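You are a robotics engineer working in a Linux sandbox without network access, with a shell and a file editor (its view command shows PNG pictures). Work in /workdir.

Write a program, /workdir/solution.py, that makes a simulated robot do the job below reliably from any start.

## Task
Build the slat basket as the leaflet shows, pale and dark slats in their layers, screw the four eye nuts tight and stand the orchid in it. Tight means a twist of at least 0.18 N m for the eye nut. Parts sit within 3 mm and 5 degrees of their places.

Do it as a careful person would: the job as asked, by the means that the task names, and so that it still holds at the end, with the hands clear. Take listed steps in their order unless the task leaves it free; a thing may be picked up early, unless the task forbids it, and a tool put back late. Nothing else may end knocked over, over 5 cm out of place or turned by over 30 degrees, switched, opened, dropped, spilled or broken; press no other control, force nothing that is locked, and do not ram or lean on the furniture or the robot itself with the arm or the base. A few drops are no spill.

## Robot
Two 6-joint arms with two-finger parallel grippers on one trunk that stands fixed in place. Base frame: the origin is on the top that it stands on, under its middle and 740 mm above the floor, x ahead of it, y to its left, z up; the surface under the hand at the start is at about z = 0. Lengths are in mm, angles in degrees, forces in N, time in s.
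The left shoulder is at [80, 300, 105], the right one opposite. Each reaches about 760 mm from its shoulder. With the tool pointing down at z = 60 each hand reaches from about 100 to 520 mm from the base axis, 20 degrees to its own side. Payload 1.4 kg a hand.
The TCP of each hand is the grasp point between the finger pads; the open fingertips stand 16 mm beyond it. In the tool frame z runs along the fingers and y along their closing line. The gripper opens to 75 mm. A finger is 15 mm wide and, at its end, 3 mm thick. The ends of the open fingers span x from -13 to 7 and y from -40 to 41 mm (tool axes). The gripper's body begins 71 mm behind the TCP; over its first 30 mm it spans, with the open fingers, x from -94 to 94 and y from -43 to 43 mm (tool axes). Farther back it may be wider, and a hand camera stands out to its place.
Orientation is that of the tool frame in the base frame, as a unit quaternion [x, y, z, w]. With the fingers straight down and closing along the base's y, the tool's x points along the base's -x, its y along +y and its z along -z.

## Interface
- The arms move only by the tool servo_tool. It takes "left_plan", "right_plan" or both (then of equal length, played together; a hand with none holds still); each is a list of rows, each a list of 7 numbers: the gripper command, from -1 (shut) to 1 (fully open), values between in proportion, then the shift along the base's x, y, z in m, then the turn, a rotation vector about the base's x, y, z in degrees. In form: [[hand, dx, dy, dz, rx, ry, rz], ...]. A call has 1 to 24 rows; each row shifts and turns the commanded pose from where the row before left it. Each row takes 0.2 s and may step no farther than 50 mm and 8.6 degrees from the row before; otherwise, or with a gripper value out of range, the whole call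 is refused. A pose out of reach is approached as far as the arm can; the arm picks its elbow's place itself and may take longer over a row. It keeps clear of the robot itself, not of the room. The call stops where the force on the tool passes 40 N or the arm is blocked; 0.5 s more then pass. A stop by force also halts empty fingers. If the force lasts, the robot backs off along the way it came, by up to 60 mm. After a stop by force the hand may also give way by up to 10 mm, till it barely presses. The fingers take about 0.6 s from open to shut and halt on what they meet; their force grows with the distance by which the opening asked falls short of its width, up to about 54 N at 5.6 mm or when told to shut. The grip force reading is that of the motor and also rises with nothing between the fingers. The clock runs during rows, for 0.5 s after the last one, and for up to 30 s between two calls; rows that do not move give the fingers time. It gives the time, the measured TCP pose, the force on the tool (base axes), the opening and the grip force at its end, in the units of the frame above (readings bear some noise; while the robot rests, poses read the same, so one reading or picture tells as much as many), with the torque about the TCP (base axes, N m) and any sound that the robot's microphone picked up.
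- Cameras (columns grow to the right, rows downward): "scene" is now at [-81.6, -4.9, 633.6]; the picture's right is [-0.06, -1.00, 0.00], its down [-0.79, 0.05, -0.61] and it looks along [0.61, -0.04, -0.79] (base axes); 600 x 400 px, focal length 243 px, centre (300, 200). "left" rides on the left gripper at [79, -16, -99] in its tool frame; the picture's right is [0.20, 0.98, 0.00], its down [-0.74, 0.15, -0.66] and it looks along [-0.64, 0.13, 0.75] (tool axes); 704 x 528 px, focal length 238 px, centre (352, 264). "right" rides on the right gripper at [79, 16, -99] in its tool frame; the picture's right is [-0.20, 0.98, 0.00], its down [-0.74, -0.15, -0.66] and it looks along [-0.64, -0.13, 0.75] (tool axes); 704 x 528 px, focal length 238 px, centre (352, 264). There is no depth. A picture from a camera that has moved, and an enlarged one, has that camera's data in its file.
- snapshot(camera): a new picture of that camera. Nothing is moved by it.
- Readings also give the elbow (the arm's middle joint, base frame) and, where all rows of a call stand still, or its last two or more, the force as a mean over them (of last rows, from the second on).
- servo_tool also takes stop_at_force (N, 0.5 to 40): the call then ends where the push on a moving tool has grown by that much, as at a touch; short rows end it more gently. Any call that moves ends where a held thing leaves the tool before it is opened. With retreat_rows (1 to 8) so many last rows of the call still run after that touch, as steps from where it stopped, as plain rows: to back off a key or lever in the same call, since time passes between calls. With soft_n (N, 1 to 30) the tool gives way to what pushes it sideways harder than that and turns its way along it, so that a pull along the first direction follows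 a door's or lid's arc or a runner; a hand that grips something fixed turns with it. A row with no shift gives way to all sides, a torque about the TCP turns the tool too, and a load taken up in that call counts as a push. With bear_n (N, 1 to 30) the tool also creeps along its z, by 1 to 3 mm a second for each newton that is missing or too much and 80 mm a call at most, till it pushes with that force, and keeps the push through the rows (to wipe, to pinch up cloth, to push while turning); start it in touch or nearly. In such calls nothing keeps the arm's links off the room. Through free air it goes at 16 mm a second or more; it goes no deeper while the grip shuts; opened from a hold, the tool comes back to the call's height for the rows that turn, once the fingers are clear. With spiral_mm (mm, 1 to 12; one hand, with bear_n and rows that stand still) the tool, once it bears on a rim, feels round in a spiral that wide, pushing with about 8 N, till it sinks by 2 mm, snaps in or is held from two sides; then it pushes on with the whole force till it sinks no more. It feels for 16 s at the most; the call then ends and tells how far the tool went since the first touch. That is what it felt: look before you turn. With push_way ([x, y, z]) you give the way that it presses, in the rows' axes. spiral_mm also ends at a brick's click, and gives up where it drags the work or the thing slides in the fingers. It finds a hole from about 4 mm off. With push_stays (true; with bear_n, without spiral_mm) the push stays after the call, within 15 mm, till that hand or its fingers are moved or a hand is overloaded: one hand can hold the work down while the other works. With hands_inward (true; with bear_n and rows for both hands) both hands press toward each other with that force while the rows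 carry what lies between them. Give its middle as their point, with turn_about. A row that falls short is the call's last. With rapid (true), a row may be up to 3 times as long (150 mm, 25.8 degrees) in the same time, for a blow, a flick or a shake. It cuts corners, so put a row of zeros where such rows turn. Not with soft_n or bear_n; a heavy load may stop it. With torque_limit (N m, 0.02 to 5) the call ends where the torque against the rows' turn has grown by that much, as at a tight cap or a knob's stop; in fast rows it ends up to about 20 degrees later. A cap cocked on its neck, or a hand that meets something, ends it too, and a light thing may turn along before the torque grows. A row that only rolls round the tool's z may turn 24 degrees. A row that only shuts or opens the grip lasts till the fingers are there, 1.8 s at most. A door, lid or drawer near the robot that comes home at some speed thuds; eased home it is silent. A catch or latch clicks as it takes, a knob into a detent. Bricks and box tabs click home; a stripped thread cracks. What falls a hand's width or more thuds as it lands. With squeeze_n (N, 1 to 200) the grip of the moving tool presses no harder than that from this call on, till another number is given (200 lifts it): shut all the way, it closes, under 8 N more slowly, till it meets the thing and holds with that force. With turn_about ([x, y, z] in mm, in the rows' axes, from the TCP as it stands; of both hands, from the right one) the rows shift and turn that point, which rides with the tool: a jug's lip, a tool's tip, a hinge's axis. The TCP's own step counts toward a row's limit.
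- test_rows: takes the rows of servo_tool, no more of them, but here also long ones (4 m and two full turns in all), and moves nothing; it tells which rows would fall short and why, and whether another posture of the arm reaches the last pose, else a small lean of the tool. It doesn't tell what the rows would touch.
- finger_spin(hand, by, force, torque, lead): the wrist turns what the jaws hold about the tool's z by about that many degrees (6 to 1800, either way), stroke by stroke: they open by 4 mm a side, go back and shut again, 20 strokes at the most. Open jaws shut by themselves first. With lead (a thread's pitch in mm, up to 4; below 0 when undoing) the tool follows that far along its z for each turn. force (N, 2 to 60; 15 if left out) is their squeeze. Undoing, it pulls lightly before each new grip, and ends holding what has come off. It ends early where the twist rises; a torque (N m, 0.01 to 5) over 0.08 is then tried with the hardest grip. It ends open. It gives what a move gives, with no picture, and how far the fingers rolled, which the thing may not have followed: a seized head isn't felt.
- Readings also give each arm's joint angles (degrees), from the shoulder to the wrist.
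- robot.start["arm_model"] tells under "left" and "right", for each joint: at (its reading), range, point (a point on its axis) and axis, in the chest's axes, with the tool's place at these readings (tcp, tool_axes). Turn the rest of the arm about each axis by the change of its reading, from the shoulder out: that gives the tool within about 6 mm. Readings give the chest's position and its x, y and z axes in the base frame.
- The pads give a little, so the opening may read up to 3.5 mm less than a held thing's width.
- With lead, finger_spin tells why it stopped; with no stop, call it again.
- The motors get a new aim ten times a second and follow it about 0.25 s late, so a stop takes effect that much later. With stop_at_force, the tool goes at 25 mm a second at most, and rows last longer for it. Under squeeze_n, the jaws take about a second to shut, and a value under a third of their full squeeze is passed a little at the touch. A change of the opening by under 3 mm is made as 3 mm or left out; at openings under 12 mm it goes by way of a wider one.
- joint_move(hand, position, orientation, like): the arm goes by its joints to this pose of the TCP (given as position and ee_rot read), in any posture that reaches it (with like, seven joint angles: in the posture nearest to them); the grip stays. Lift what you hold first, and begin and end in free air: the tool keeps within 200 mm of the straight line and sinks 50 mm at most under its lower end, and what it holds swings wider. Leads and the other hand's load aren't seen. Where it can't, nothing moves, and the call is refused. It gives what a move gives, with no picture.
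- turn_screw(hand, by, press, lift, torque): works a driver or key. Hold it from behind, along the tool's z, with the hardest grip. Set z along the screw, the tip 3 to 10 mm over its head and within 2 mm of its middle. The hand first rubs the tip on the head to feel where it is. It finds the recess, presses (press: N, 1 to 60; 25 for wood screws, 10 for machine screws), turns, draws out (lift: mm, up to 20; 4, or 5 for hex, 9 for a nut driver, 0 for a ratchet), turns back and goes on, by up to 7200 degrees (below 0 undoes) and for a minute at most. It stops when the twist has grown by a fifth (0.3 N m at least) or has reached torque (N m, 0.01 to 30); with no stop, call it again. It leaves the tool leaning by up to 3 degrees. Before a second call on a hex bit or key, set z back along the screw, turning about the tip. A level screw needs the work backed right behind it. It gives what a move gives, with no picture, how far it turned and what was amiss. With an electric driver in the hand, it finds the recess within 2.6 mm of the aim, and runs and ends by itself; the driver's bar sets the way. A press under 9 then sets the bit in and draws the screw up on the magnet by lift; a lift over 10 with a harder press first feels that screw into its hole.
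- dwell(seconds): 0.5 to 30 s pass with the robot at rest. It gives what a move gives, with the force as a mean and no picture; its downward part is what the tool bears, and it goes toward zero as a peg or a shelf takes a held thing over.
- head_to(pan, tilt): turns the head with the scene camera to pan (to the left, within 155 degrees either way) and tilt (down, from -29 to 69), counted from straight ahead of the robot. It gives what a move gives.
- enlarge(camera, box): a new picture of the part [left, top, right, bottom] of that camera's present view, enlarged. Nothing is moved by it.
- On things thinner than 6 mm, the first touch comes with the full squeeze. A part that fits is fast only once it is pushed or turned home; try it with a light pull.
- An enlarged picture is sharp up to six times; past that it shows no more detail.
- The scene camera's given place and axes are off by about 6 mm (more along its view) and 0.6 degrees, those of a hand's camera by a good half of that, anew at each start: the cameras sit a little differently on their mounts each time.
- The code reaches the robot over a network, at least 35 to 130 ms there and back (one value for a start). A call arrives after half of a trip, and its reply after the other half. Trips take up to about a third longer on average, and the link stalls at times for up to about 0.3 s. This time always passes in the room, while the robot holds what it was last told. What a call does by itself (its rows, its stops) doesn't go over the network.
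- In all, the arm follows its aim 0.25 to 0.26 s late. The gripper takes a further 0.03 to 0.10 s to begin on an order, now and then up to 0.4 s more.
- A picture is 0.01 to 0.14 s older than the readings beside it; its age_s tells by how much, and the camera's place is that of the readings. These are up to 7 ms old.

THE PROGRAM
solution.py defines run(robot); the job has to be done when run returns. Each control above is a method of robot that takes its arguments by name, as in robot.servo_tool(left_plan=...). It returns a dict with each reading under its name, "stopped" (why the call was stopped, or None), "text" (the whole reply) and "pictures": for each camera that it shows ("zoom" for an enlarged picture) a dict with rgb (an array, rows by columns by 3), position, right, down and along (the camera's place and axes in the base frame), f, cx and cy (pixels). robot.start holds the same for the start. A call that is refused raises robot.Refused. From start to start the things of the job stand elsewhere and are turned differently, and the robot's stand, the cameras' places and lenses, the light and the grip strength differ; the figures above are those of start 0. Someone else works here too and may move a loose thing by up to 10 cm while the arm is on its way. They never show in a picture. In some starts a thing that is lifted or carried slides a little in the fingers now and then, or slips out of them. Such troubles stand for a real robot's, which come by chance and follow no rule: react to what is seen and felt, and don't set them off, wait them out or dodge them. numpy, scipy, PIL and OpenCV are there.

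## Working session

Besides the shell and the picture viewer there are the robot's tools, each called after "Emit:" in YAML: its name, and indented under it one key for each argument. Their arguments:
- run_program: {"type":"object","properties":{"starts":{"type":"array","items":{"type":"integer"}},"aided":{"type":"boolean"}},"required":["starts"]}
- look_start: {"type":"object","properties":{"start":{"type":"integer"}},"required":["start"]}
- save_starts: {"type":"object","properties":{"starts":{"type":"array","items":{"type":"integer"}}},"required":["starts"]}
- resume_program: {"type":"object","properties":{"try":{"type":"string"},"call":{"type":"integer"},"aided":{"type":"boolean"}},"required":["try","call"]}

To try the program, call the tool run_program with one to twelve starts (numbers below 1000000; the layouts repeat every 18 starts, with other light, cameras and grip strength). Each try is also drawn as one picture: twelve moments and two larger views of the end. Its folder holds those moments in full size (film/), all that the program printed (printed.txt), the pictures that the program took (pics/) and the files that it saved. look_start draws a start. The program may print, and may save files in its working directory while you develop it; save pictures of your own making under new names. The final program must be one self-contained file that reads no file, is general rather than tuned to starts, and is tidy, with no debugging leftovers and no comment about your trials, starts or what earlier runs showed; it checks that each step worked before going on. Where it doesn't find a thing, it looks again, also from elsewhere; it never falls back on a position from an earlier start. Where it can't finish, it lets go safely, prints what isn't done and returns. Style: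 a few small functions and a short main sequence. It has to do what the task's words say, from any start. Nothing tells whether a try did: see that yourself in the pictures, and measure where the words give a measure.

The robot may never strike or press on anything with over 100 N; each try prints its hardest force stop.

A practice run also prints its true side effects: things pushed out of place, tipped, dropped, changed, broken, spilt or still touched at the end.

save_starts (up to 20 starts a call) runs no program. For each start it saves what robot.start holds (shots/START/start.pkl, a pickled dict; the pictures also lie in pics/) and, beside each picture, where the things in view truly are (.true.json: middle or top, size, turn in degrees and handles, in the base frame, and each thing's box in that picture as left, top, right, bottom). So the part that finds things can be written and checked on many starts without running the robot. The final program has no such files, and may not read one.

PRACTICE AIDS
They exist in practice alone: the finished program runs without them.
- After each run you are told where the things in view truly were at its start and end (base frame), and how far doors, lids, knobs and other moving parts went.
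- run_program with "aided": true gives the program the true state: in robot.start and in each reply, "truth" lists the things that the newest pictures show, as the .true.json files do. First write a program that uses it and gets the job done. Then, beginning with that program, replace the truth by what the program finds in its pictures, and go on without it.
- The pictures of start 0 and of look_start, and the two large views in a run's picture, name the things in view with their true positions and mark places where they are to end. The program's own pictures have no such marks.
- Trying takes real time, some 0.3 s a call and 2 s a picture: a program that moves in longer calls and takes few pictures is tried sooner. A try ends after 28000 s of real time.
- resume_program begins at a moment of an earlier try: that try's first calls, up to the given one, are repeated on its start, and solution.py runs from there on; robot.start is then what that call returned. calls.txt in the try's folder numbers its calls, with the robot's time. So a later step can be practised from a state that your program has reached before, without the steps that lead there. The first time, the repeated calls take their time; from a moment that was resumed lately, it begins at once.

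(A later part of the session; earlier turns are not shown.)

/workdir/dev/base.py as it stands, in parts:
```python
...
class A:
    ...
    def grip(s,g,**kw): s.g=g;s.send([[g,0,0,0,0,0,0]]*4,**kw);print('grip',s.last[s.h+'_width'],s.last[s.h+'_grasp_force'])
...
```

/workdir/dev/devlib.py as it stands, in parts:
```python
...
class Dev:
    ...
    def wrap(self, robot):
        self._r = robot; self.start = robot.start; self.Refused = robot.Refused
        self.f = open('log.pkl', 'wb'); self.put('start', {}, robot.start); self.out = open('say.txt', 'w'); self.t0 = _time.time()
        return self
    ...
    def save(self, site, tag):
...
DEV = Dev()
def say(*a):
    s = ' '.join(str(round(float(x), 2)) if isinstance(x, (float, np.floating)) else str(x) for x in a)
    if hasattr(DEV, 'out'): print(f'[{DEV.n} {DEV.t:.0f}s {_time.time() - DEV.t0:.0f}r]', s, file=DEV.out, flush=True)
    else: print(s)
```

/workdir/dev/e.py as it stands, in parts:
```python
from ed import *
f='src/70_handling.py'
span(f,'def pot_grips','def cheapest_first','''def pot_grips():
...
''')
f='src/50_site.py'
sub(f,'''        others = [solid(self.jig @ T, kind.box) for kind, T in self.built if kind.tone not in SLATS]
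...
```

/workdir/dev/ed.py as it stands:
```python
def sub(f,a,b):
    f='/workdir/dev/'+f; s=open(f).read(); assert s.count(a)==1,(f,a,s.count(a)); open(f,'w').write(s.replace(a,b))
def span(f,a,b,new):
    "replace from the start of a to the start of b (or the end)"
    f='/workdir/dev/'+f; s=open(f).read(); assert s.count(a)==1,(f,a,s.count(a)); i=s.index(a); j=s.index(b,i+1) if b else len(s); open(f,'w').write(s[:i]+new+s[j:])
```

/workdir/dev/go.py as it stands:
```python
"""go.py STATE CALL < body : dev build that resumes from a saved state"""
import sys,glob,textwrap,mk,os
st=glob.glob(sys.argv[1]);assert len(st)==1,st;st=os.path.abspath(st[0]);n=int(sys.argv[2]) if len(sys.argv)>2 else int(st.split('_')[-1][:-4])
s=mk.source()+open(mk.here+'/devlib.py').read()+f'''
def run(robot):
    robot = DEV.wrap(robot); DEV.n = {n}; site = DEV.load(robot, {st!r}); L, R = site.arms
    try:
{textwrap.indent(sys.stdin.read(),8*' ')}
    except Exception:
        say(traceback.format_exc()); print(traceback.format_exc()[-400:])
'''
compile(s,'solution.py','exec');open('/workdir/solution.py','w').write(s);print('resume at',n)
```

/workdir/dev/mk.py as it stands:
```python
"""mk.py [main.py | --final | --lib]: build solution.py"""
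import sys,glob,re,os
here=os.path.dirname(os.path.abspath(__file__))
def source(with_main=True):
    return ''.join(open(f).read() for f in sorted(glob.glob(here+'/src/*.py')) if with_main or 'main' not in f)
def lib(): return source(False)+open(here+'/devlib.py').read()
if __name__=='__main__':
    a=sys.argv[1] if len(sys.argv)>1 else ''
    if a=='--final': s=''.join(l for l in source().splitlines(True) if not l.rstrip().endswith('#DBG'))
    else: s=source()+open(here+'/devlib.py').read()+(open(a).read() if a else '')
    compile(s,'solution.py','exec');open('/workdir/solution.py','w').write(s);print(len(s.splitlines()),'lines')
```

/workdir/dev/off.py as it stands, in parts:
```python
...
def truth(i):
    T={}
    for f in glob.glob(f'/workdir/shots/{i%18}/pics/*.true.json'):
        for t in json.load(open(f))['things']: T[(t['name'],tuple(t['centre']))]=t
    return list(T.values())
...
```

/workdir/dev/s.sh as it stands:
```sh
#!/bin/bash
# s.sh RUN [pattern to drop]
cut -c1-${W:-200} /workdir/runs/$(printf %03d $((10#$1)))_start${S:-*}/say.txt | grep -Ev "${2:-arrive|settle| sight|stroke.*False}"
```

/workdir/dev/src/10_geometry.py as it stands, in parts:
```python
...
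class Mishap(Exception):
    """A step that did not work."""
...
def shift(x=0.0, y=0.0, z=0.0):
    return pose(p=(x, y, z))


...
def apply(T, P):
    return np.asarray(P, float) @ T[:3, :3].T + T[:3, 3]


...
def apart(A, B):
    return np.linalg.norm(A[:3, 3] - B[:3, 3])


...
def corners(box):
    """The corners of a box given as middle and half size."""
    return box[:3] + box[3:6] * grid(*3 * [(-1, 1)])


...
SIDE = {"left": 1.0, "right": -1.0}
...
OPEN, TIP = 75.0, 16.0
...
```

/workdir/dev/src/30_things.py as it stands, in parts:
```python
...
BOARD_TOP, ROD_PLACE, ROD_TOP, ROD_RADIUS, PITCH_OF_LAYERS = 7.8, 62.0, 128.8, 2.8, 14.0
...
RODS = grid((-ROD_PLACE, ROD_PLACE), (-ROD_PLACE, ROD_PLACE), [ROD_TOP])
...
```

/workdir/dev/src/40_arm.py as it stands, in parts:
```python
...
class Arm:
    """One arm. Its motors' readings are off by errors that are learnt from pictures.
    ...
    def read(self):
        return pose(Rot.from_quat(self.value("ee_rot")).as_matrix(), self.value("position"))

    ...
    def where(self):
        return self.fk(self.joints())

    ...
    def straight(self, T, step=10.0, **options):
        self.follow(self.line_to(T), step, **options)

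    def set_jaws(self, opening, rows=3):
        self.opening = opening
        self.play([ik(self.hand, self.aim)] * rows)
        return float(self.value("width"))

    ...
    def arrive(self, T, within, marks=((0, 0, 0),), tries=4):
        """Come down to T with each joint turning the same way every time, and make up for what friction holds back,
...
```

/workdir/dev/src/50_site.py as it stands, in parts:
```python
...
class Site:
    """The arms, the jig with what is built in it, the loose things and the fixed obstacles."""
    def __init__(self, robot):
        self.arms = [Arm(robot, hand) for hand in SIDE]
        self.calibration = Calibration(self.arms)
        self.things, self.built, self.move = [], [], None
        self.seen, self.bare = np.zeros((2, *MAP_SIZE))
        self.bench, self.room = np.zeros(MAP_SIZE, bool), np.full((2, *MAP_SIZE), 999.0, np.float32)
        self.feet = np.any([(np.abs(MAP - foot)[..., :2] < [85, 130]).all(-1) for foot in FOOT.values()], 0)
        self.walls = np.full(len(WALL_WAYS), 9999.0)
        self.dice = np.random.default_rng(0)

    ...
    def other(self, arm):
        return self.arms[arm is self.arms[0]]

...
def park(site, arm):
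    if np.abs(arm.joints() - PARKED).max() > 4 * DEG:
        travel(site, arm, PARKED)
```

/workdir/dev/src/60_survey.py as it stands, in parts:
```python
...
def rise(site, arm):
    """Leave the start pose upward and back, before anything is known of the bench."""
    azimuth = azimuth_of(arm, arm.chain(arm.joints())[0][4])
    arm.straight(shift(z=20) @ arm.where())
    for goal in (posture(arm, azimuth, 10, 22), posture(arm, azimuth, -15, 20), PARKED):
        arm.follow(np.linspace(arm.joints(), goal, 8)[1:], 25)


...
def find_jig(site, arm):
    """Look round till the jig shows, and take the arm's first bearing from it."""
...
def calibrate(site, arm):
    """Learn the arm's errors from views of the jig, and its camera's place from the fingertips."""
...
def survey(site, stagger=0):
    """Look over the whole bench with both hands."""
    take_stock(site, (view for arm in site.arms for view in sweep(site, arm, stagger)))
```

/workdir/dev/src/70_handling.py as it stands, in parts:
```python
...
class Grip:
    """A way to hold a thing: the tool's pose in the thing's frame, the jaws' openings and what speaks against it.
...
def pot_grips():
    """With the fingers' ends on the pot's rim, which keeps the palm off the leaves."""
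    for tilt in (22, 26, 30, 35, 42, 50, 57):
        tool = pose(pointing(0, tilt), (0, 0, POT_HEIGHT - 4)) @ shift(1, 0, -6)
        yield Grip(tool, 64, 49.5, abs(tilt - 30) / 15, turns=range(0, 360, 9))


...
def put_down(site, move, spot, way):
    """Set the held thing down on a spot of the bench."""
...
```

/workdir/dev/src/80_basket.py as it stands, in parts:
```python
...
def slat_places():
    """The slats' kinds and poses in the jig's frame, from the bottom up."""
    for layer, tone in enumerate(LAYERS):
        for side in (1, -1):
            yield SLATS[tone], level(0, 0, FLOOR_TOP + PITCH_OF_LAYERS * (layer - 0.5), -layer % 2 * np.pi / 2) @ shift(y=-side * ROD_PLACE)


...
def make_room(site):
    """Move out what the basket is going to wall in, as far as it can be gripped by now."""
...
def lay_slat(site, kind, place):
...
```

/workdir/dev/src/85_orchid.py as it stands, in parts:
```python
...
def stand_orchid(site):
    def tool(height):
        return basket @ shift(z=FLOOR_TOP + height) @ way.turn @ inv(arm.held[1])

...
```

```bash
cd /workdir/dev && cat src/80_basket.py src/82_nuts.py src/85_orchid.py devlib.py off.py m1.py
```

```text
# ---------------------------------------------------------------- the slats

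LAYERS = (PALE, PALE, DARK, DARK, PALE, PALE, DARK)
HOLES = grid((-ROD_PLACE, ROD_PLACE), [0], [-SLAT[5]])
SEARCH = np.r_[np.zeros((2, 2)), circle(2.5, 0, 6)[:, :2], circle(4.5, 0, 8)[:, :2]]


def slat_places():
    """The slats' kinds and poses in the jig's frame, from the bottom up."""
    for layer, tone in enumerate(LAYERS):
        for side in (1, -1):
            yield SLATS[tone], level(0, 0, FLOOR_TOP + PITCH_OF_LAYERS * (layer - 0.5), -layer % 2 * np.pi / 2) @ shift(y=-side * ROD_PLACE)


def walled_in(site, thing):
    """Whether the finished basket would keep the hands off a thing."""
    later, spot = copy.copy(site), Spot(thing.kind, thing.pose, thing)
    later.built = [*slat_places(), *((UPRIGHT_NUT, shift(*rod) @ level(0, 0, 17, a)) for rod in RODS for a in (0, np.pi / 2))]
    later.things = []
    return not any(grip.cost + spot.way(later, arm, grip).cost < 5.5 for grip in RELAY_GRIPS[thing.kind] for arm in site.arms)


def make_room(site):
    """Move out what the basket is going to wall in, as far as it can be gripped by now."""
    for thing in [t for t in site.things if apart(t.pose, site.jig) < 280 and t.failures < 4]:
        thing = min(site.things, key=lambda t: apart(t.pose, thing.pose))
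        if walled_in(site, thing):
            spots = (spot for spot in free_spots(site, thing.kind, range(-180, 180, 30))
                     if not walled_in(site, onward(spot).thing))
            move = best_move(site, RELAY_GRIPS[thing.kind], [Spot(thing.kind, thing.pose, thing)],
                             list(itertools.islice(spots, 300)), 7 + len(site.built))
            say("walled in", thing.kind.name, thing.pose[:2, 3], move and (move.arm.hand, move.cost, move.target.pose[:2, 3], move.grip.width))  #DBG
            if move:
                shift_aside(site, move)


def sight_basket(site, arm):
    """Where the basket stands for this arm in its present posture; it has some play in the jig."""
    view = arm.look()
    site.hide_robot(view, arm)
    if arm.held:
        view.hide(apply(arm.where() @ arm.held[1], corners(arm.held[0].box)), 3)
    jig = Fit(view, site.jig, site.jig_edges, spread(4, 1.5), (6, 4, 3, 2))
    basket = Fit(view, jig.pose, site.basket_edges, spread([1.5, 1.5, 0.3], [0.1, 0.1, 0.6]), (4, 3, 2))
    say(" sight", jig.share, jig.count, twist(inv(site.jig) @ jig.pose) / [1, 1, 1, DEG, DEG, DEG], basket.share, basket.count, twist(inv(jig.pose) @ basket.pose) / [1, 1, 1, DEG, DEG, DEG])  #DBG
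    return site.jig if jig.share < 0.5 else jig.pose if basket.share < 0.5 else basket.pose


def thread_slat(site, arm, place):
    """Bring the held slat's holes onto the rods. Gives the tool's pose for the slat in its place."""
    def tool(height):
        return basket @ shift(z=height + SLAT[5] - place[2, 3]) @ place @ inv(arm.held[1])

    holes, basket = apply(arm.held[1], HOLES), sight_basket(site, arm)
    arm.arrive(tool(ROD_TOP + 6), 2.0, holes, 2)
    for aside in SEARCH:
        basket = sight_basket(site, arm) @ shift(*aside)
        arm.arrive(tool(ROD_TOP + 5), 1.0, holes, 5)
        arm.straight(tool(ROD_TOP - 14), 1.5)
        lag = arm.where()[2, 3] - tool(ROD_TOP - 14)[2, 3]
        say(" probe", aside, lag, arm.value("contact_force"), (apply(arm.where(), holes) - apply(tool(ROD_TOP - 14), holes)).ravel())  #DBG
        if lag < 7.5:
            return tool(place[2, 3] - SLAT[5])
        arm.straight(tool(ROD_TOP + 9), 4.0)
    raise Mishap("a slat would not go onto the rods")


def lay_slat(site, kind, place):
    spot = Spot(kind, site.jig @ place, rise=ROD_TOP + SLAT[5] + 16 - place[2, 3], slant=0, drop=30)
    move = fetch(site, kind, [spot])
    arm, way = move.arm, move.give
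    drop = way.end[2, 3] - (spot.pose @ way.turn @ move.grip.tool)[2, 3]
    travel(site, arm, arm.ik(way.top))
    seated = shift(z=drop) @ thread_slat(site, arm, place @ way.turn)
    if seated[2, 3] < arm.where()[2, 3]:
        arm.straight(seated, 5.0, stop_at_force=20)
    say(" down", drop, arm.where()[:3, 3] - seated[:3, 3], arm.value("contact_force"))  #DBG
    site.built.append((kind, place))
    let_go(arm, move.grip.opening, shift(z=way.top[2, 3] - seated[2, 3]) @ seated)
    sight_basket(site, arm)


# ---------------------------------------------------------------- the eye nuts

STROKE, PITCH, WIDE = 90.0, 1.0, 42.0  # degrees a stroke, mm a turn, and the opening that swings clear of the ring
RESISTS, TIGHT, AMPLY_TIGHT = 0.12, 0.32, 0.45  # N m beyond the reading of a free nut; the ring's edges slip at the last
FEELING = np.r_[np.zeros((1, 3)), circle(1.8, 0, 6), np.zeros((1, 3)), circle(3.4, 0, 10), circle(1.8, 0, 5), circle(5, 0, 14)]


class RodTop(Spot):
    """A nut's place on top of a rod, about which the hand has to swing to and fro."""

    def __init__(self, T):
        super().__init__(UPRIGHT_NUT, shift(*T[:3, 3]) @ UPRIGHT_NUT.rest)

    def ways(self, site, arm, grip):
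        for aside in (0, -10, 10, -20, 20):
            turn = level(0, 0, 0, (azimuth_of(arm, self.pose[:3, 3]) + aside + STROKE / 2) * DEG)
            end = self.pose @ turn @ grip.tool
            swing = [self.pose @ turn @ level(0, 0, -10, -angle * DEG) @ grip.tool for angle in range(0, 101, 20)]
            cost = abs(aside) / 30 + strain(min(arm.leeway(arm.ik(T)) for T in (*swing, shift(z=20) @ end)), 14, 2)
            if cost < np.inf:
                cost += strain(min(self.clearance(site, arm, T, WIDE) for T in swing), 12, 3)
                yield Way(cost, turn, shift(z=20) @ end, end)


def stand_nut(site, top):
    """Stand a lying nut up on a spot from where it can be taken to the top of this rod."""
    ideal = min(grip.cost + top.way(site, arm, grip).cost for grip in GRIPS[UPRIGHT_NUT] for arm in site.arms)
    spots = (spot for spot in free_spots(site, UPRIGHT_NUT, (-15, 15, -40, 40))
             if best_move(site, GRIPS[UPRIGHT_NUT], [onward(spot)], [top], ideal + 1.5))
    move = fetch(site, NUT, list(itertools.islice(spots, 40)))
    put_down(site, move, move.target, move.give)


def feel_onto(site, arm, rod, turn):
    """Touch the rod's tip with the held nut here and there, till it sinks over the tip. Gives the nut's pose then."""
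    def touch(aside):
        over = shift(*apply(sight_basket(site, arm), rod) + aside) @ UPRIGHT_NUT.rest @ turn @ inv(seat)
        arm.arrive(shift(z=6) @ over, 0.6, foot, 5)
        arm.straight(shift(z=-10) @ over, 1.5)
        say("  touch0", apply(arm.where(), foot) - apply(over, foot), arm.value("contact_force"))  #DBG
        arm.follow([arm.ik(over @ seat @ level(0, 0, -11, angle * DEG) @ inv(seat)) for angle in (4, -4, 0)], 10)
        say("  touch", aside, apply(arm.where(), foot) - apply(over, foot), arm.value("contact_force"))  #DBG
        return apply(arm.where(), foot)[0, 2]

    seat = arm.held[1]
    foot = apply(seat, [[0, 0, NUT_FOOT]])
    on_tip = touch(apply(turn, [0, 5.5, 0]))
    for aside in FEELING:
        arm.straight(shift(z=14) @ arm.where(), 4.0)
        if 2.6 < on_tip - touch(apply(turn, aside)) < 5:
            return shift(*(arm.where() @ seat)[:3, 3]) @ turn
    arm.straight(shift(z=25) @ arm.where(), 4.0)
    raise Mishap("an eye nut would not go onto its rod")


class Wrench:
    """A hand that turns a nut clockwise by strokes. angle is the hand's within a stroke, total the nut's."""

    def __init__(self, arm, grip, start):
        self.arm, self.grip, self.start = arm, grip, start
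        self.angle = self.total = 0.0
        self.quarters, self.idle, self.seated = 0, [], False

    def tool(self, angle, press=0.0):
        return self.start @ level(0, 0, -PITCH * self.total / 360 - press, -angle * DEG) @ self.grip.tool

    def swing(self, angle, press=0.0, **options):
        angles = np.linspace(self.angle, angle, int(abs(angle - self.angle) / 7.5) + 2)[1:]
        self.angle = angle
        joints = [self.arm.motor_joints(self.arm.ik(self.tool(each, press))) for each in angles]
        return self.arm.play(joints + joints[-1:], **options)

    def reached(self):
        """The angle that the hand has really got to."""
        return -heading(inv(self.start) @ self.arm.where() @ inv(self.grip.tool)) / DEG

    def twist(self):
        return self.arm.value("ft_torque")[2] - np.median(self.idle or [0.07])

    def tighten(self):
        """Go on by small steps to the stroke's end, or till the nut is tight. Tells whether it is."""
        on_edges, twists = self.quarters % 2, [0.0, 0.0, 0.0]
        while np.mean(twists[-3:]) < (TIGHT if on_edges else AMPLY_TIGHT) and self.angle < STROKE + 8:
            self.swing(self.angle + 5)
            twists.append(self.twist())
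            say("   step", self.angle, self.reached(), self.twist(), self.arm.value("contact_force"), self.arm.value("ft_torque"), float(self.arm.value("width")), self.arm.reply.get("sound"))  #DBG
            if on_edges and self.arm.value("width") < 25.8 and max(twists) > 2 * RESISTS:
                return True
        return np.mean(twists[-3:]) >= TIGHT

    def stroke(self):
        """Turn the nut as far as the hand goes; the first stroke presses it into the thread. Tells whether it is tight."""
        begin, stop = self.angle, self.swing(STROKE, 4.0 * (self.quarters == 0), torque_limit=2 * RESISTS)
        say("  stroke", self.quarters, begin, self.reached(), self.arm.where()[:3, 3] - self.tool(self.reached())[:3, 3], self.arm.value("contact_force"), self.arm.value("ft_torque"), float(self.arm.value("width")), bool(stop))  #DBG
        self.seated = bool(stop) or self.twist() > RESISTS
        if stop:
            self.angle = self.reached()
        if not self.seated:
            self.idle.append(self.arm.value("ft_torque")[2])
        tight = self.seated and self.tighten()
        self.angle = self.reached()
        self.total += self.angle - begin
        return tight

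    def regrip(self):
        """Let go, swing a quarter turn back and take hold again, by turns on the ring's edges and on its faces.

        A nut that resists has lagged behind the fingers."""
        self.arm.set_jaws(WIDE, rows=1)
        self.swing(self.angle - STROKE - 5 * self.seated)
        self.arm.aim = between(self.arm.aim, self.arm.read(), 0.4)
        self.quarters += 1
        if abs(self.arm.set_jaws(0.0, rows=1) - (5.4, 27.0)[self.quarters % 2]) > 3:
            raise Mishap("the hand lost its hold on an eye nut")

    def nut(self):
        return self.tool(self.angle) @ inv(self.grip.tool) @ level(0, 0, 0, self.quarters * np.pi / 2)


def fit_nut(site, rod):
    top = RodTop(site.jig @ shift(*rod))
    if not any(thing.kind is UPRIGHT_NUT for thing in site.things):
        stand_nut(site, top)
    move = fetch(site, UPRIGHT_NUT, [top])
    arm = move.arm
    travel(site, arm, arm.ik(move.give.top))
    wrench = Wrench(arm, move.grip, feel_onto(site, arm, rod, move.give.turn))
    arm.held = None
    while not wrench.stroke():
        if wrench.quarters > 40:
            raise Mishap("an eye nut does not come tight")
        wrench.regrip()
    say(" tight", wrench.total, wrench.twist())  #DBG
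    site.built.append((UPRIGHT_NUT, inv(site.jig) @ wrench.nut()))
    arm.aim = arm.read()
    let_go(arm, WIDE, shift(z=35) @ wrench.tool(wrench.angle))


# ---------------------------------------------------------------- the orchid

def stand_orchid(site):
    def tool(height):
        return basket @ shift(z=FLOOR_TOP + height) @ way.turn @ inv(arm.held[1])

    move = fetch(site, ORCHID, [Spot(ORCHID, site.jig @ shift(z=FLOOR_TOP), rise=145, slant=0)])
    arm, way = move.arm, move.give
    travel(site, arm, arm.ik(way.top))
    basket, foot = sight_basket(site, arm), apply(arm.held[1], [[0, 0, 0]])
    arm.straight(tool(25), 8.0)
    basket = sight_basket(site, arm)
    arm.arrive(tool(6), 0.8, foot, 5)
    arm.straight(tool(-3), 1.5)
    say(" orchid", apply(inv(basket) @ arm.where(), foot), arm.value("contact_force"))  #DBG
    site.built.append((ORCHID, shift(z=FLOOR_TOP)))
    let_go(arm, OPEN, tool(10) @ shift(z=-75))


import pickle, time as _time, os, traceback
np.set_printoptions(precision=2, suppress=True, linewidth=200)
class Dev:
    """development recorder"""
    n = 0; pics = 0; t = 0.0; f = None
    def wrap(self, robot):
        self._r = robot; self.start = robot.start; self.Refused = robot.Refused
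        self.f = open('log.pkl', 'wb'); self.put('start', {}, robot.start); self.out = open('say.txt', 'w'); self.t0 = _time.time()
        return self
    def put(self, name, kw, r):
        d = {k: v for k, v in r.items() if k != 'pictures'}
        d['pictures'] = {c: {k: v for k, v in p.items() if k != 'rgb'} for c, p in r.get('pictures', {}).items()}
        self.t = r.get('time', self.t)
        if self.f: pickle.dump((self.n, name, kw, d), self.f); self.f.flush()
    def view(self, arm, view):
        view.n = self.n
        self.put('note:view', dict(hand=arm.hand, pose=view.pose, tool=arm.where(), tint=arm.tint, width=float(arm.value('width')), margin=arm.mask_margin), {})
    def note(self, name, **kw): self.put('note:' + name, kw, {})
    def tips(self, arm, bright, found):
        im = np.repeat(np.clip(bright, 0, 255)[..., None], 3, 2).astype(np.uint8)
        for p in found: cv2.circle(im, tuple(np.round(p).astype(int).tolist()), 2, (0, 0, 255), -1)
        cv2.imwrite(f'tips_{arm.hand}.jpg', im)
    def keep(self, name, views): self.note(name, ns=[v.n for v in views], hidden=[np.packbits(v.hidden) for v in views])
    def save(self, site, tag):
        nm = lambda k: 'upright' if k is UPRIGHT_NUT else k.name
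        def thing(t): return (nm(t.kind), t.pose, t.score, t.failures)
        d = {k: v for k, v in site.__dict__.items() if k not in ('arms', 'calibration', 'things', 'built', 'dice', 'move')}
        d['things'] = [thing(t) for t in site.things]; d['built'] = [(nm(k), T) for k, T in site.built]
        d['arms'] = [{k: (v if k != 'held' or v is None else (nm(v[0]), v[1])) for k, v in a.__dict__.items() if k != 'robot'} for a in site.arms]
        for a in d['arms']: a['reply'] = {k: v for k, v in a['reply'].items() if k != 'pictures'}; a['picture'] = dict(a['picture'], rgb=a['picture']['rgb'].shape)
        d['jig'] = site.jig; d['sights'] = [(a.hand, *r) for a, *r in site.calibration.sights]
        import gzip; pickle.dump(d, gzip.open(f'state_{tag}_{self.n}.pkl', 'wb', 1)); say('saved', tag, self.n)
    def load(self, robot, path):
        import gzip; d = pickle.load(gzip.open(path, 'rb')); kinds = {k.name: k for k in (*SLATS.values(), NUT, ORCHID)}; kinds['upright'] = UPRIGHT_NUT
        site = Site.__new__(Site); site.arms = []
        for a in d.pop('arms'):
            arm = Arm.__new__(Arm); arm.__dict__.update(a); arm.robot = robot; arm.picture['rgb'] = np.zeros(arm.picture['rgb'], np.uint8); site.arms.append(arm)
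            if arm.held: arm.held = (kinds[arm.held[0]], arm.held[1])
        by = {a.hand: a for a in site.arms}
        site.calibration = Calibration(site.arms); site.calibration.jig = d.pop('jig'); site.calibration.sights = [(by[h], *r) for h, *r in d.pop('sights')]
        site.things = []
        for k, T, s, f in d.pop('things'): site.things.append(Thing(kinds[k], T, s)); site.things[-1].failures = f
        site.built = [(kinds[k], T) for k, T in d.pop('built')]; site.dice = np.random.default_rng(1); site.__dict__.update(d)
        return site
    def __getattr__(self, name):
        if name.startswith('_') or name == 'out': raise AttributeError(name)
        fn = getattr(self._r, name)
        def call(**kw):
            self.n += 1
            r = fn(**kw); self.put(name, kw, r); return r
        return call
DEV = Dev()
def say(*a):
    s = ' '.join(str(round(float(x), 2)) if isinstance(x, (float, np.floating)) else str(x) for x in a)
    if hasattr(DEV, 'out'): print(f'[{DEV.n} {DEV.t:.0f}s {_time.time() - DEV.t0:.0f}r]', s, file=DEV.out, flush=True)
    else: print(s)
"""offline helpers"""
import sys; sys.path.insert(0,'/workdir/dev')
import mk, glob, json, time
from PIL import Image
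exec(mk.lib())
from data import log, pics
from mont import mont
def R(run): return run if '_' in str(run) else os.path.basename(glob.glob(f'/workdir/runs/{int(run):03d}_*')[0])
def state(run,tag):
    fs=sorted(glob.glob(f'/workdir/runs/{run}/state_{tag}_*.pkl'),key=lambda f:int(f.split('_')[-1][:-4]))
    return DEV.load(None,fs[-1])
def each_view(run,ns=None):
    L=log(run);notes={n:kw for n,name,kw,r in L if name=='note:view'}
    for n,c,z,p,r in pics(run):
        if n in notes and (ns is None or n in ns):
            k=notes[n];p['rgb']=np.array(Image.open(p['file']).convert('RGB'));v=View(p,k['pose'],k['tint']);v.n=n;v.tool=k['tool'];v.hand=k['hand'];v.width=k['width']
            for hull in hand_hulls(k['width']): v.hide(apply(k['tool'],hull),k['margin'])
            yield v
def views(run,ns=None): return {v.n:v for v in each_view(run,ns)}
def survey_views(run):
    K=[kw for n,name,kw,r in log(run) if name in ('note:views','note:survey')];H={n:h for k in K for n,h in zip(k['ns'],k['hidden'])}
    for v in each_view(run,H):
        v.hidden=np.unpackbits(H[v.n]).reshape(v.hidden.shape);yield v
def truth(i):
    T={}
    for f in glob.glob(f'/workdir/shots/{i%18}/pics/*.true.json'):
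        for t in json.load(open(f))['things']: T[(t['name'],tuple(t['centre']))]=t
    return list(T.values())
def overlay(v,items=(),s=1,gamma=.75,hid=True):
    im=cv2.resize((255*(v.rgb/255)**gamma).astype(np.uint8),None,fx=s,fy=s,interpolation=cv2.INTER_CUBIC)
    if hid: cv2.drawContours(im,cv2.findContours(cv2.resize(v.hidden,None,fx=s,fy=s),cv2.RETR_LIST,cv2.CHAIN_APPROX_NONE)[0],-1,(0,200,255),1)
    for T,edges in items:
        X=inv(v.pose)@T;rims=edges(v,X)[0]
        for u,w in v.project(apply(X,rims[:,0])): cv2.circle(im,(int(((u+.5)*s-.5)*8),int(((w+.5)*s-.5)*8)),7,(255,0,255),-1,cv2.LINE_AA,3)
    return im
def mapimg(site,s=2):
    im=np.zeros(MAP_SIZE+(3,),np.uint8);im[site.seen>0]=(130,130,130);im[site.bare>0]=(100,120,100);im[site.bare>.3*site.seen]=(70,110,80);im[site.room[0]<0]=(200,60,60);im[site.room[1]<0]=(230,130,60)
    out=(site.walls-MAP[...,:2]@WALL_WAYS.T).min(-1)<0;im[out]=im[out]//2+np.array([0,0,100],np.uint8)
    im=cv2.resize(im,None,fx=s,fy=s,interpolation=cv2.INTER_NEAREST)
    col={'pale slat':(255,255,0),'dark slat':(255,120,0),'eye nut':(0,255,255),'orchid':(255,0,255)}
    def box(T,b,c): cv2.polylines(im,[cv2.convexHull((((apply(T,corners(b))[:,:2]-MAP_CORNER)/CELL+.5)*s)[:,::-1].astype(np.int32))],True,c,1)
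    for t in site.things: box(t.pose,t.kind.box,col[t.kind.name])
    box(site.jig,JIG_BOXES[0],(255,255,255))
    return np.ascontiguousarray(im[::-1,::-1])
def compare(site,i):
    out=[]
    for t in truth(i):
        c=[x for x in site.things if x.kind.name in t['name']]
        if not c: out.append(('MISS',t['name']));continue
        x=min(c,key=lambda x:np.linalg.norm(apply(x.pose,x.kind.box[:3])[:2]-t['centre'][:2]));out.append(np.linalg.norm(apply(x.pose,x.kind.box[:3])[:2]-t['centre'][:2]).round(1).item())
    return out
def drawnut(v,T,s=1,im=None):
    im=overlay(v,s=s) if im is None else im;ring=circle(1,0,48)[:,[0,2,1]]
    for P in (ring*14,ring*8,circle(9,-15,40),circle(9,-25,40)):
        cv2.polylines(im,[((v.spots(apply(T,P))+.5)*s*8-4).astype(np.int32)],True,(255,0,255),1,cv2.LINE_AA,3)
    return im
def run(robot):
    robot = DEV.wrap(robot); site = Site(robot)
    try:
        for arm in site.arms: rise(site, arm)
        for arm in site.arms:
            park(site, site.other(arm)); find_jig(site, arm); calibrate(site, arm)
        for arm in site.arms: say(arm.hand, arm.errors)
        say(site.jig[:2, 3], heading(site.jig) / DEG)
        survey(site)
        for arm in site.arms: park(site, arm)
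        DEV.save(site, 'survey')
        print([sum(t.kind is k for t in site.things) for k in (*SLATS.values(), NUT, ORCHID)])
    except Exception:
        say(traceback.format_exc()); print(traceback.format_exc()[-300:])
```

View /workdir/start0/pics/000_scene.png

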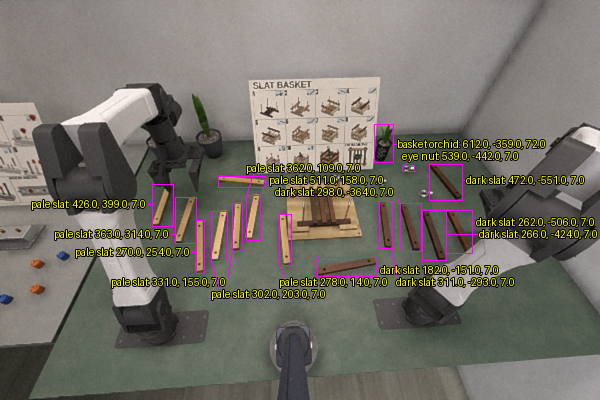

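```bash
cd /workdir && ls runs | tail -30; ls runs/029_start0; cat runs/029_start0/printed.txt | tail; python3 - <<'E'
import sys; sys.path.insert(0,'/workdir/dev'); from off import *
for t in truth(0): print({k:v for k,v in t.items() if k!='box'})
E
```

```text
012_start8
013_start1
013_start10
013_start11
013_start12
013_start14
013_start15
013_start16
013_start17
013_start3
013_start5
013_start6
013_start9
014_start0
015_start0
016_start0
017_start0
018_start0
019_start0
020_start0
021_start0
022_start0
023_start0
024_start0
025_start0
026_start0
027_start0
028_start0
029_start0
030_start0
calls.txt
film
film.png
log.pkl
pics
printed.txt
say.txt
solution.py
state_nut_602.pkl
state_nut_767.pkl
state_nut_915.pkl
{'name': 'pale slat', 'centre': [278.0, 14.0, 7.0], 'size': [160.0, 18.0, 14.0], 'yaw': 4.0, 'tilt': 0, 'foot_top_z': [0.0, 14.0]}
{'name': 'pale slat', 'centre': [362.0, 109.0, 7.0], 'size': [160.0, 18.0, 14.0], 'yaw': -6.0, 'tilt': 0, 'foot_top_z': [0.0, 14.0]}
{'name': 'pale slat', 'centre': [331.0, 155.0, 7.0], 'size': [160.0, 18.0, 14.0], 'yaw': 2.0, 'tilt': 0, 'foot_top_z': [0.0, 14.0]}
{'name': 'pale slat', 'centre': [302.0, 203.0, 7.0], 'size': [160.0, 18.0, 14.0], 'yaw': 179.0, 'tilt': 0, 'foot_top_z': [0.0, 14.0]}
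{'name': 'dark slat', 'centre': [182.0, -151.0, 7.0], 'size': [160.0, 18.0, 14.0], 'yaw': -82.0, 'tilt': 0, 'foot_top_z': [0.0, 14.0]}
{'name': 'dark slat', 'centre': [311.0, -293.0, 7.0], 'size': [160.0, 18.0, 14.0], 'yaw': -9.0, 'tilt': 0, 'foot_top_z': [0.0, 14.0]}
{'name': 'dark slat', 'centre': [298.0, -364.0, 7.0], 'size': [160.0, 18.0, 14.0], 'yaw': -5.0, 'tilt': 0, 'foot_top_z': [0.0, 14.0]}
{'name': 'dark slat', 'centre': [266.0, -424.0, 7.0], 'size': [160.0, 18.0, 14.0], 'yaw': -5.0, 'tilt': 0, 'foot_top_z': [0.0, 14.0]}
{'name': 'pale slat', 'centre': [270.0, 254.0, 7.0], 'size': [160.0, 18.0, 14.0], 'yaw': 10.0, 'tilt': 0, 'foot_top_z': [0.0, 14.0]}
{'name': 'pale slat', 'centre': [363.0, 314.0, 7.0], 'size': [160.0, 18.0, 14.0], 'yaw': -3.0, 'tilt': 0, 'foot_top_z': [0.0, 14.0]}
{'name': 'pale slat', 'centre': [426.0, 399.0, 7.0], 'size': [160.0, 18.0, 14.0], 'yaw': 1.0, 'tilt': 0, 'foot_top_z': [0.0, 14.0]}
{'name': 'pale slat', 'centre': [511.0, 158.0, 7.0], 'size': [160.0, 18.0, 14.0], 'yaw': -101.0, 'tilt': 0, 'foot_top_z': [0.0, 14.0]}
{'name': 'dark slat', 'centre': [262.0, -506.0, 7.0], 'size': [160.0, 18.0, 14.0], 'yaw': 178.0, 'tilt': 0, 'foot_top_z': [0.0, 14.0]}
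{'name': 'dark slat', 'centre': [472.0, -551.0, 7.0], 'size': [160.0, 18.0, 14.0], 'yaw': 10.0, 'tilt': 0, 'foot_top_z': [0.0, 14.0]}
{'name': 'basket orchid', 'centre': [612.0, -359.0, 72.0], 'size': [79.0, 52.0, 144.0], 'yaw': -1.0, 'tilt': 0, 'foot_top_z': [0.0, 144.0]}
{'name': 'eye nut', 'centre': [539.0, -442.0, 7.0], 'size': [28.0, 18.0, 39.0], 'yaw': 162.0, 'tilt': 102, 'foot_top_z': [-6.0, 20.0]}
```

```bash
cd /workdir/dev && python3 go.py st/nuts3_915.pkl <<'E'
site.move=None
stand_orchid(site)
DEV.save(site,'orchid')
for a in site.arms: park(site,a)
E
```

```text
resume at 915
```

Emit:
resume_program:
  try: "029_start0"
  call: 915

```text
start 0: the program ran to its end; ended at 1885 s after 25 calls; force stops 0; side effects: none; picture: runs/031_start0/film.png
truly, at the start (base frame, mm): pale slat middle [278.0, 14.0, 7.0], turned 4.0 degrees; pale slat middle [362.0, 109.0, 7.0], turned -6.0 degrees; pale slat middle [331.0, 155.0, 7.0], turned 2.0 degrees; pale slat middle [302.0, 203.0, 7.0], turned 179.0 degrees; dark slat middle [182.0, -151.0, 7.0], turned -82.0 degrees; dark slat middle [311.0, -293.0, 7.0], turned -9.0 degrees; dark slat middle [298.0, -364.0, 7.0], turned -5.0 degrees; dark slat middle [266.0, -424.0, 7.0], turned -5.0 degrees; pale slat middle [270.0, 254.0, 7.0], turned 10.0 degrees; pale slat middle [363.0, 314.0, 7.0], turned -3.0 degrees; pale slat middle [426.0, 399.0, 7.0], turned 1.0 degrees; pale slat middle [511.0, 158.0, 7.0], turned -101.0 degrees; dark slat middle [262.0, -506.0, 7.0], turned 178.0 degrees; dark slat middle [472.0, -551.0, 7.0], turned 10.0 degrees; basket orchid middle [612.0, -359.0, 72.0], turned -1.0 degrees; eye nut middle [539.0, -442.0, 7.0], turned 162.0 degrees
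truly, at the end (base frame, mm): pale slat middle [439.0, -105.0, 44.0], turned -91.0 degrees; pale slat middle [376.0, -167.0, 30.0], turned -1.0 degrees; pale slat middle [379.0, -42.0, 30.0], turned -1.0 degrees; pale slat middle [316.0, -103.0, 44.0], turned 89.0 degrees; dark slat middle [378.0, -167.0, 58.0], turned 180.0 degrees; dark slat middle [440.0, -105.0, 72.0], turned 90.0 degrees; dark slat middle [317.0, -105.0, 72.0], turned 89.0 degrees; dark slat middle [378.0, -43.0, 58.0], turned 0.0 degrees; pale slat middle [378.0, -167.0, 86.0], turned 180.0 degrees; pale slat middle [379.0, -42.0, 86.0], turned -1.0 degrees; pale slat middle [440.0, -106.0, 100.0], turned -91.0 degrees; pale slat middle [317.0, -103.0, 100.0], turned -91.0 degrees; dark slat middle [376.0, -166.0, 114.0], turned 180.0 degrees; dark slat middle [380.0, -42.0, 114.0], turned -1.0 degrees; basket orchid middle [384.0, -101.0, 108.0], turned 28.0 degrees; eye nut middle [315.0, -166.0, 140.0], turned 50.0 degrees
```

```bash
cd /workdir/dev && ./s.sh 31 'zzz'
```

```text
[915 1828s 0r] move orchid right 1.05 [ 600.11 -357.93] [ 369.73 -103.45   35.8 ] [-4.26 73.34] 34.99 49.5 True
[919 1836s 6r]   seen [('orch', [600.0, -359.0], 0.34), ('orch', [600.0, -359.0], 0.34)]
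[919 1836s 6r]  confirm 0.61 [-2.38 -2.01  3.16] 3.22 0.07
[921 1841s 8r]   arrive 2.18 [-1.26  1.16 -3.85]
[922 1843s 9r]   arrive 1.3 [0.51 0.56 3.01]
[923 1845s 10r]   settle [-0.43 -3.3   3.  ] [-6.1  0.6 -2.1]
[924 1847s 10r]   settle [-0.24 -0.47 -1.99] [ 1.2 -0.7 -0.4]
[926 1849s 12r]  pick right [ 0.34  0.8  -2.24] 50.8
[928 1852s 15r]  held 0.9 48 [ 1.77 -0.46  0.78  0.08  0.59 -0.26]
[931 1862s 24r]  sight 0.81 225 [-1.88 -0.04 -0.14 -0.55  1.56 -0.07] 0.8 219 [-0.03  0.04 -0.    0.01  0.01 -0.04]
[933 1866s 29r]  sight 0.62 268 [ 0.71 -1.33  0.23 -0.15  0.83  0.01] 0.53 227 [-0.53  0.08 -0.09  0.01 -0.   -0.26]
[934 1868s 30r]   arrive 2.58 [-1.58 -1.34 -4.39]
[935 1870s 32r]   arrive 0.4 [ 0.3  -0.24  0.35]
[936 1873s 35r]  orchid [[ 1.96  0.67 36.45]] [1.2 1.1 1.5]
[938 1878s 37r] saved orchid 938
```

View /workdir/runs/031_start0/film.png

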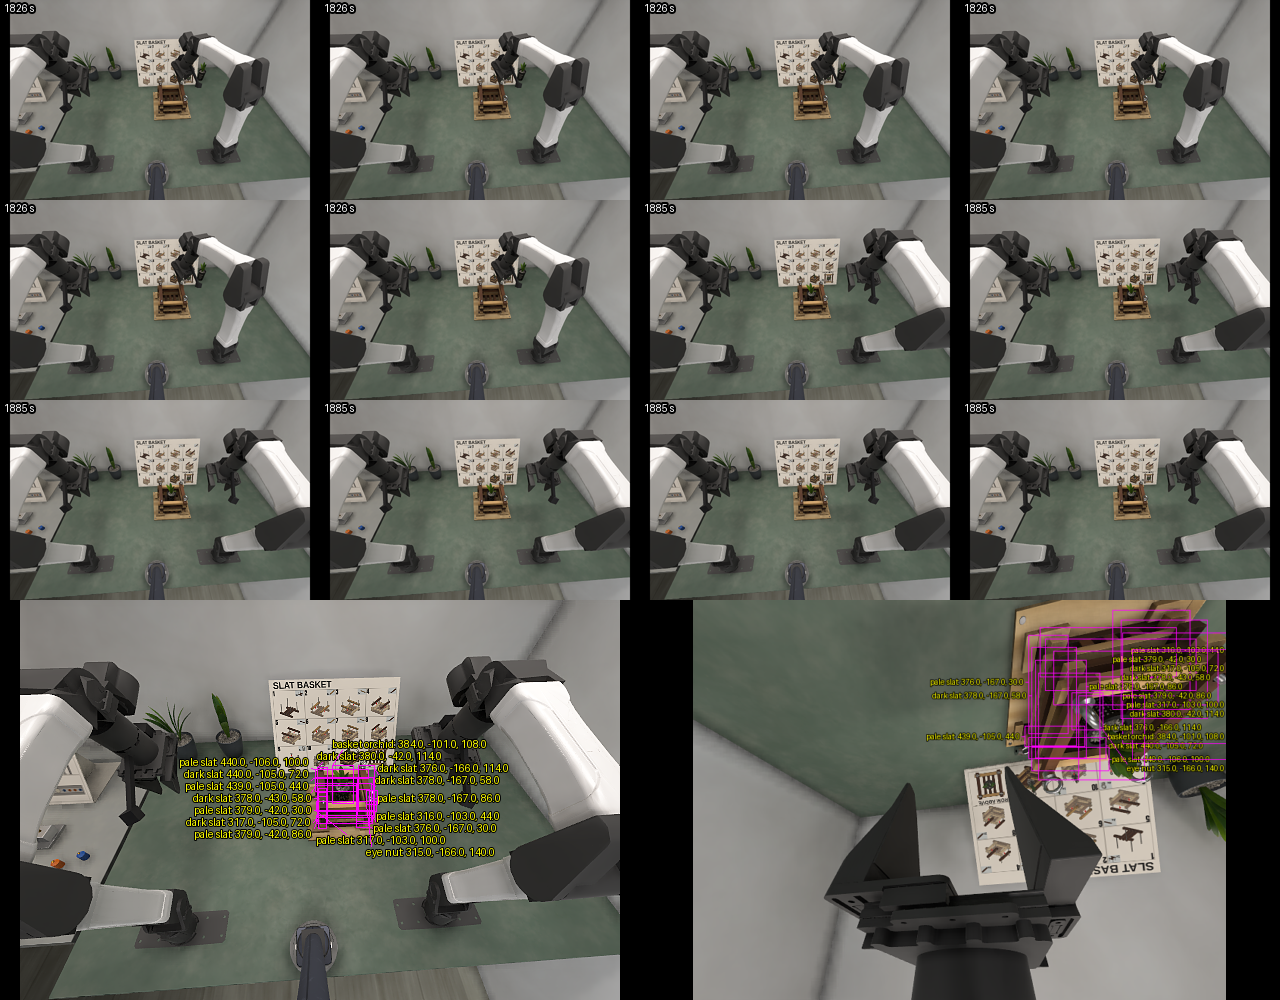

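```bash
cd /workdir/dev && ls ../runs/031_start0/pics | head -20; cat mont.py; python3 - <<'E'
import sys; sys.path.insert(0,'/workdir/dev'); from off import *
fs=sorted(glob.glob('/workdir/runs/031_start0/pics/*.png'))
ims=[np.array(Image.open(f).convert('RGB').resize((600,450))) for f in fs[-4:]]
Image.fromarray(np.vstack([np.hstack(ims[:2]),np.hstack(ims[2:])])).save('/tmp/a.png')
E
```

```text
1000_zoom.json
1000_zoom.png
1003_right.json
1003_right.png
1005_right.json
1005_right.png
991_right.json
991_right.png
import sys
from PIL import Image
def mont(fs,out,cols=2,scale=1.0):
    ims=[Image.open(f) if isinstance(f,str) else Image.fromarray(f) for f in fs]
    w=int(max(i.width for i in ims)*scale);h=int(max(i.height for i in ims)*scale)
    im=Image.new('RGB',(w*cols,h*((len(ims)+cols-1)//cols)))
    for k,i in enumerate(ims): im.paste(i.resize((int(i.width*scale),int(i.height*scale)),Image.LANCZOS),((k%cols)*w,(k//cols)*h))
    im.save(out)
if __name__=='__main__':
    mont(sys.argv[4:],sys.argv[1],int(sys.argv[2]),float(sys.argv[3]))
```

View /tmp/a.png

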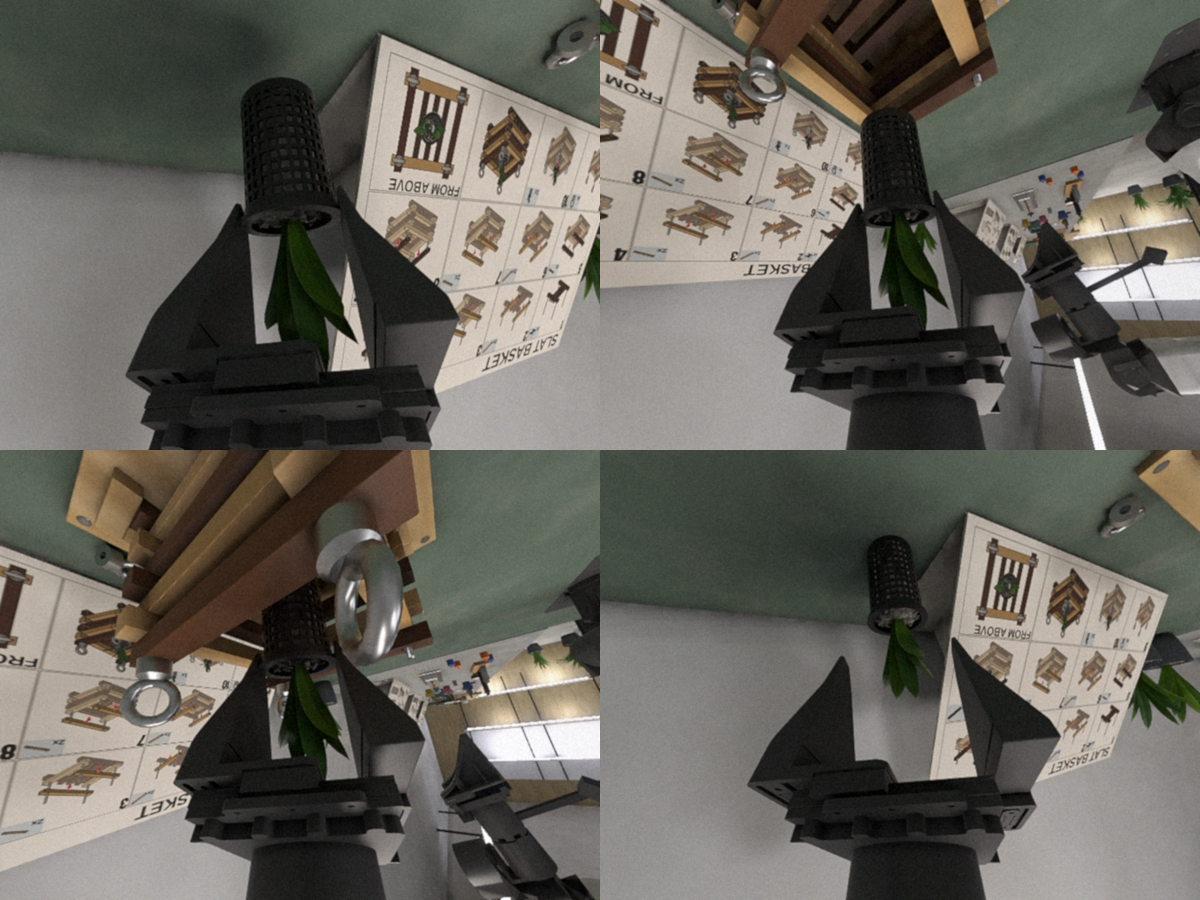

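```bash
cd /workdir/dev && python3 - <<'E'
from ed import *
sub('src/70_handling.py',"yield Grip(tool, 64, 49.5,","yield Grip(tool, 64, 50.5,")
sub('src/85_orchid.py',"""    arm.arrive(tool(6), 0.8, foot, 5)
    arm.straight(tool(-3), 1.5)
""","""    arm.arrive(tool(4), 0.8, foot, 5)
    arm.straight(tool(-2), 1.5)
""")
open('src/90_main.py','w').write('''

# ---------------------------------------------------------------- the job

def get_bearings(site):
    for arm in site.arms:
        rise(site, arm)
    for arm in site.arms:
        park(site, site.other(arm))
        find_jig(site, arm)
        calibrate(site, arm)
    survey(site)


def back_off(site, arm):
    """Go straight up, with a thing in the hand till that is above the rods."""
    arm.aim, T = arm.read(), arm.where()
    lowest = apply(T @ arm.held[1], corners(arm.held[0].box))[:, 2].min() if arm.held else T[2, 3] - TIP
    over_jig = site.jig is not None and apart(T, shift(z=T[2, 3]) @ site.jig) < 170
    rise_by = (ROD_TOP + 45 if over_jig else 50) - lowest
    if rise_by > 0:
        arm.straight(shift(z=rise_by) @ T, 5.0)


def recover(site):
    """Back off, put back what a hand still holds, and look over the bench anew."""
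    for arm in site.arms:
        if arm.held and abs(arm.set_jaws(0.0) - site.move.grip.width) > 3:
            arm.held = None
        back_off(site, arm)
        if arm.held:
            put_down(site, site.move, site.move.source, site.move.take)
        arm.set_jaws(OPEN)
    survey(site, site.dice.uniform(-10, 10))


def attempt(site, step, *args):
    """Do a step, and where it goes wrong, set things right and do it again."""
    for tried in range(5):
        try:
            if tried:
                recover(site)
            return step(site, *args)
        except (Mishap, site.robot.Refused) as mishap:
            trouble = mishap
            print(f"Trouble: {trouble}")
            say("TROUBLE", trouble, traceback.format_exc()); DEV.save(site, "trouble")  #DBG
    raise Mishap(trouble)


def add_slat(site, kind, place):
    make_room(site)
    lay_slat(site, kind, place)


def job():
    return [("look over the bench", get_bearings),
            *((f"lay slat {k + 1}", add_slat, *slat) for k, slat in enumerate(slat_places())),
            *((f"screw on eye nut {k + 1}", fit_nut, rod) for k, rod in enumerate(RODS)),
            ("stand the orchid in the basket", stand_orchid)]


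def work(site, steps):
    try:
        while steps:
            attempt(site, *steps[0][1:])
            say("DONE", steps[0][0]); DEV.save(site, str(20 - len(steps)))  #DBG
            steps.pop(0)
    except Mishap as mishap:
        print(f"Gave up, as {mishap}. Not done: " + "; ".join(step[0] for step in steps))
    for arm in site.arms:
        park(site, arm)


def run(robot):
    robot = DEV.wrap(robot)  #DBG
    work(Site(robot), job())
''')
sub('src/50_site.py',"        self.arms = [Arm(robot, hand) for hand in SIDE]\n","        self.robot, self.arms = robot, [Arm(robot, hand) for hand in SIDE]\n")
sub('devlib.py',"('arms', 'calibration', 'things', 'built', 'dice', 'move')","('arms', 'calibration', 'things', 'built', 'dice', 'move', 'robot')")
sub('devlib.py',"site = Site.__new__(Site); site.arms = []","site = Site.__new__(Site); site.arms = []; site.robot = robot; site.move = None")
E
python3 mk.py; df -h /workdir | tail -1; du -sh ../runs; du -sh ../runs/029_start0 ../runs/017_start0; free -m
```

```text
1923 lines
/dev/vda        252G  2.8G   79G   4% /
1.3G	../runs
19M	../runs/029_start0
49M	../runs/017_start0
               total        used        free      shared  buff/cache   available
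Mem:            3984         373        3601          13         232        3611
Swap:              0           0           0
```

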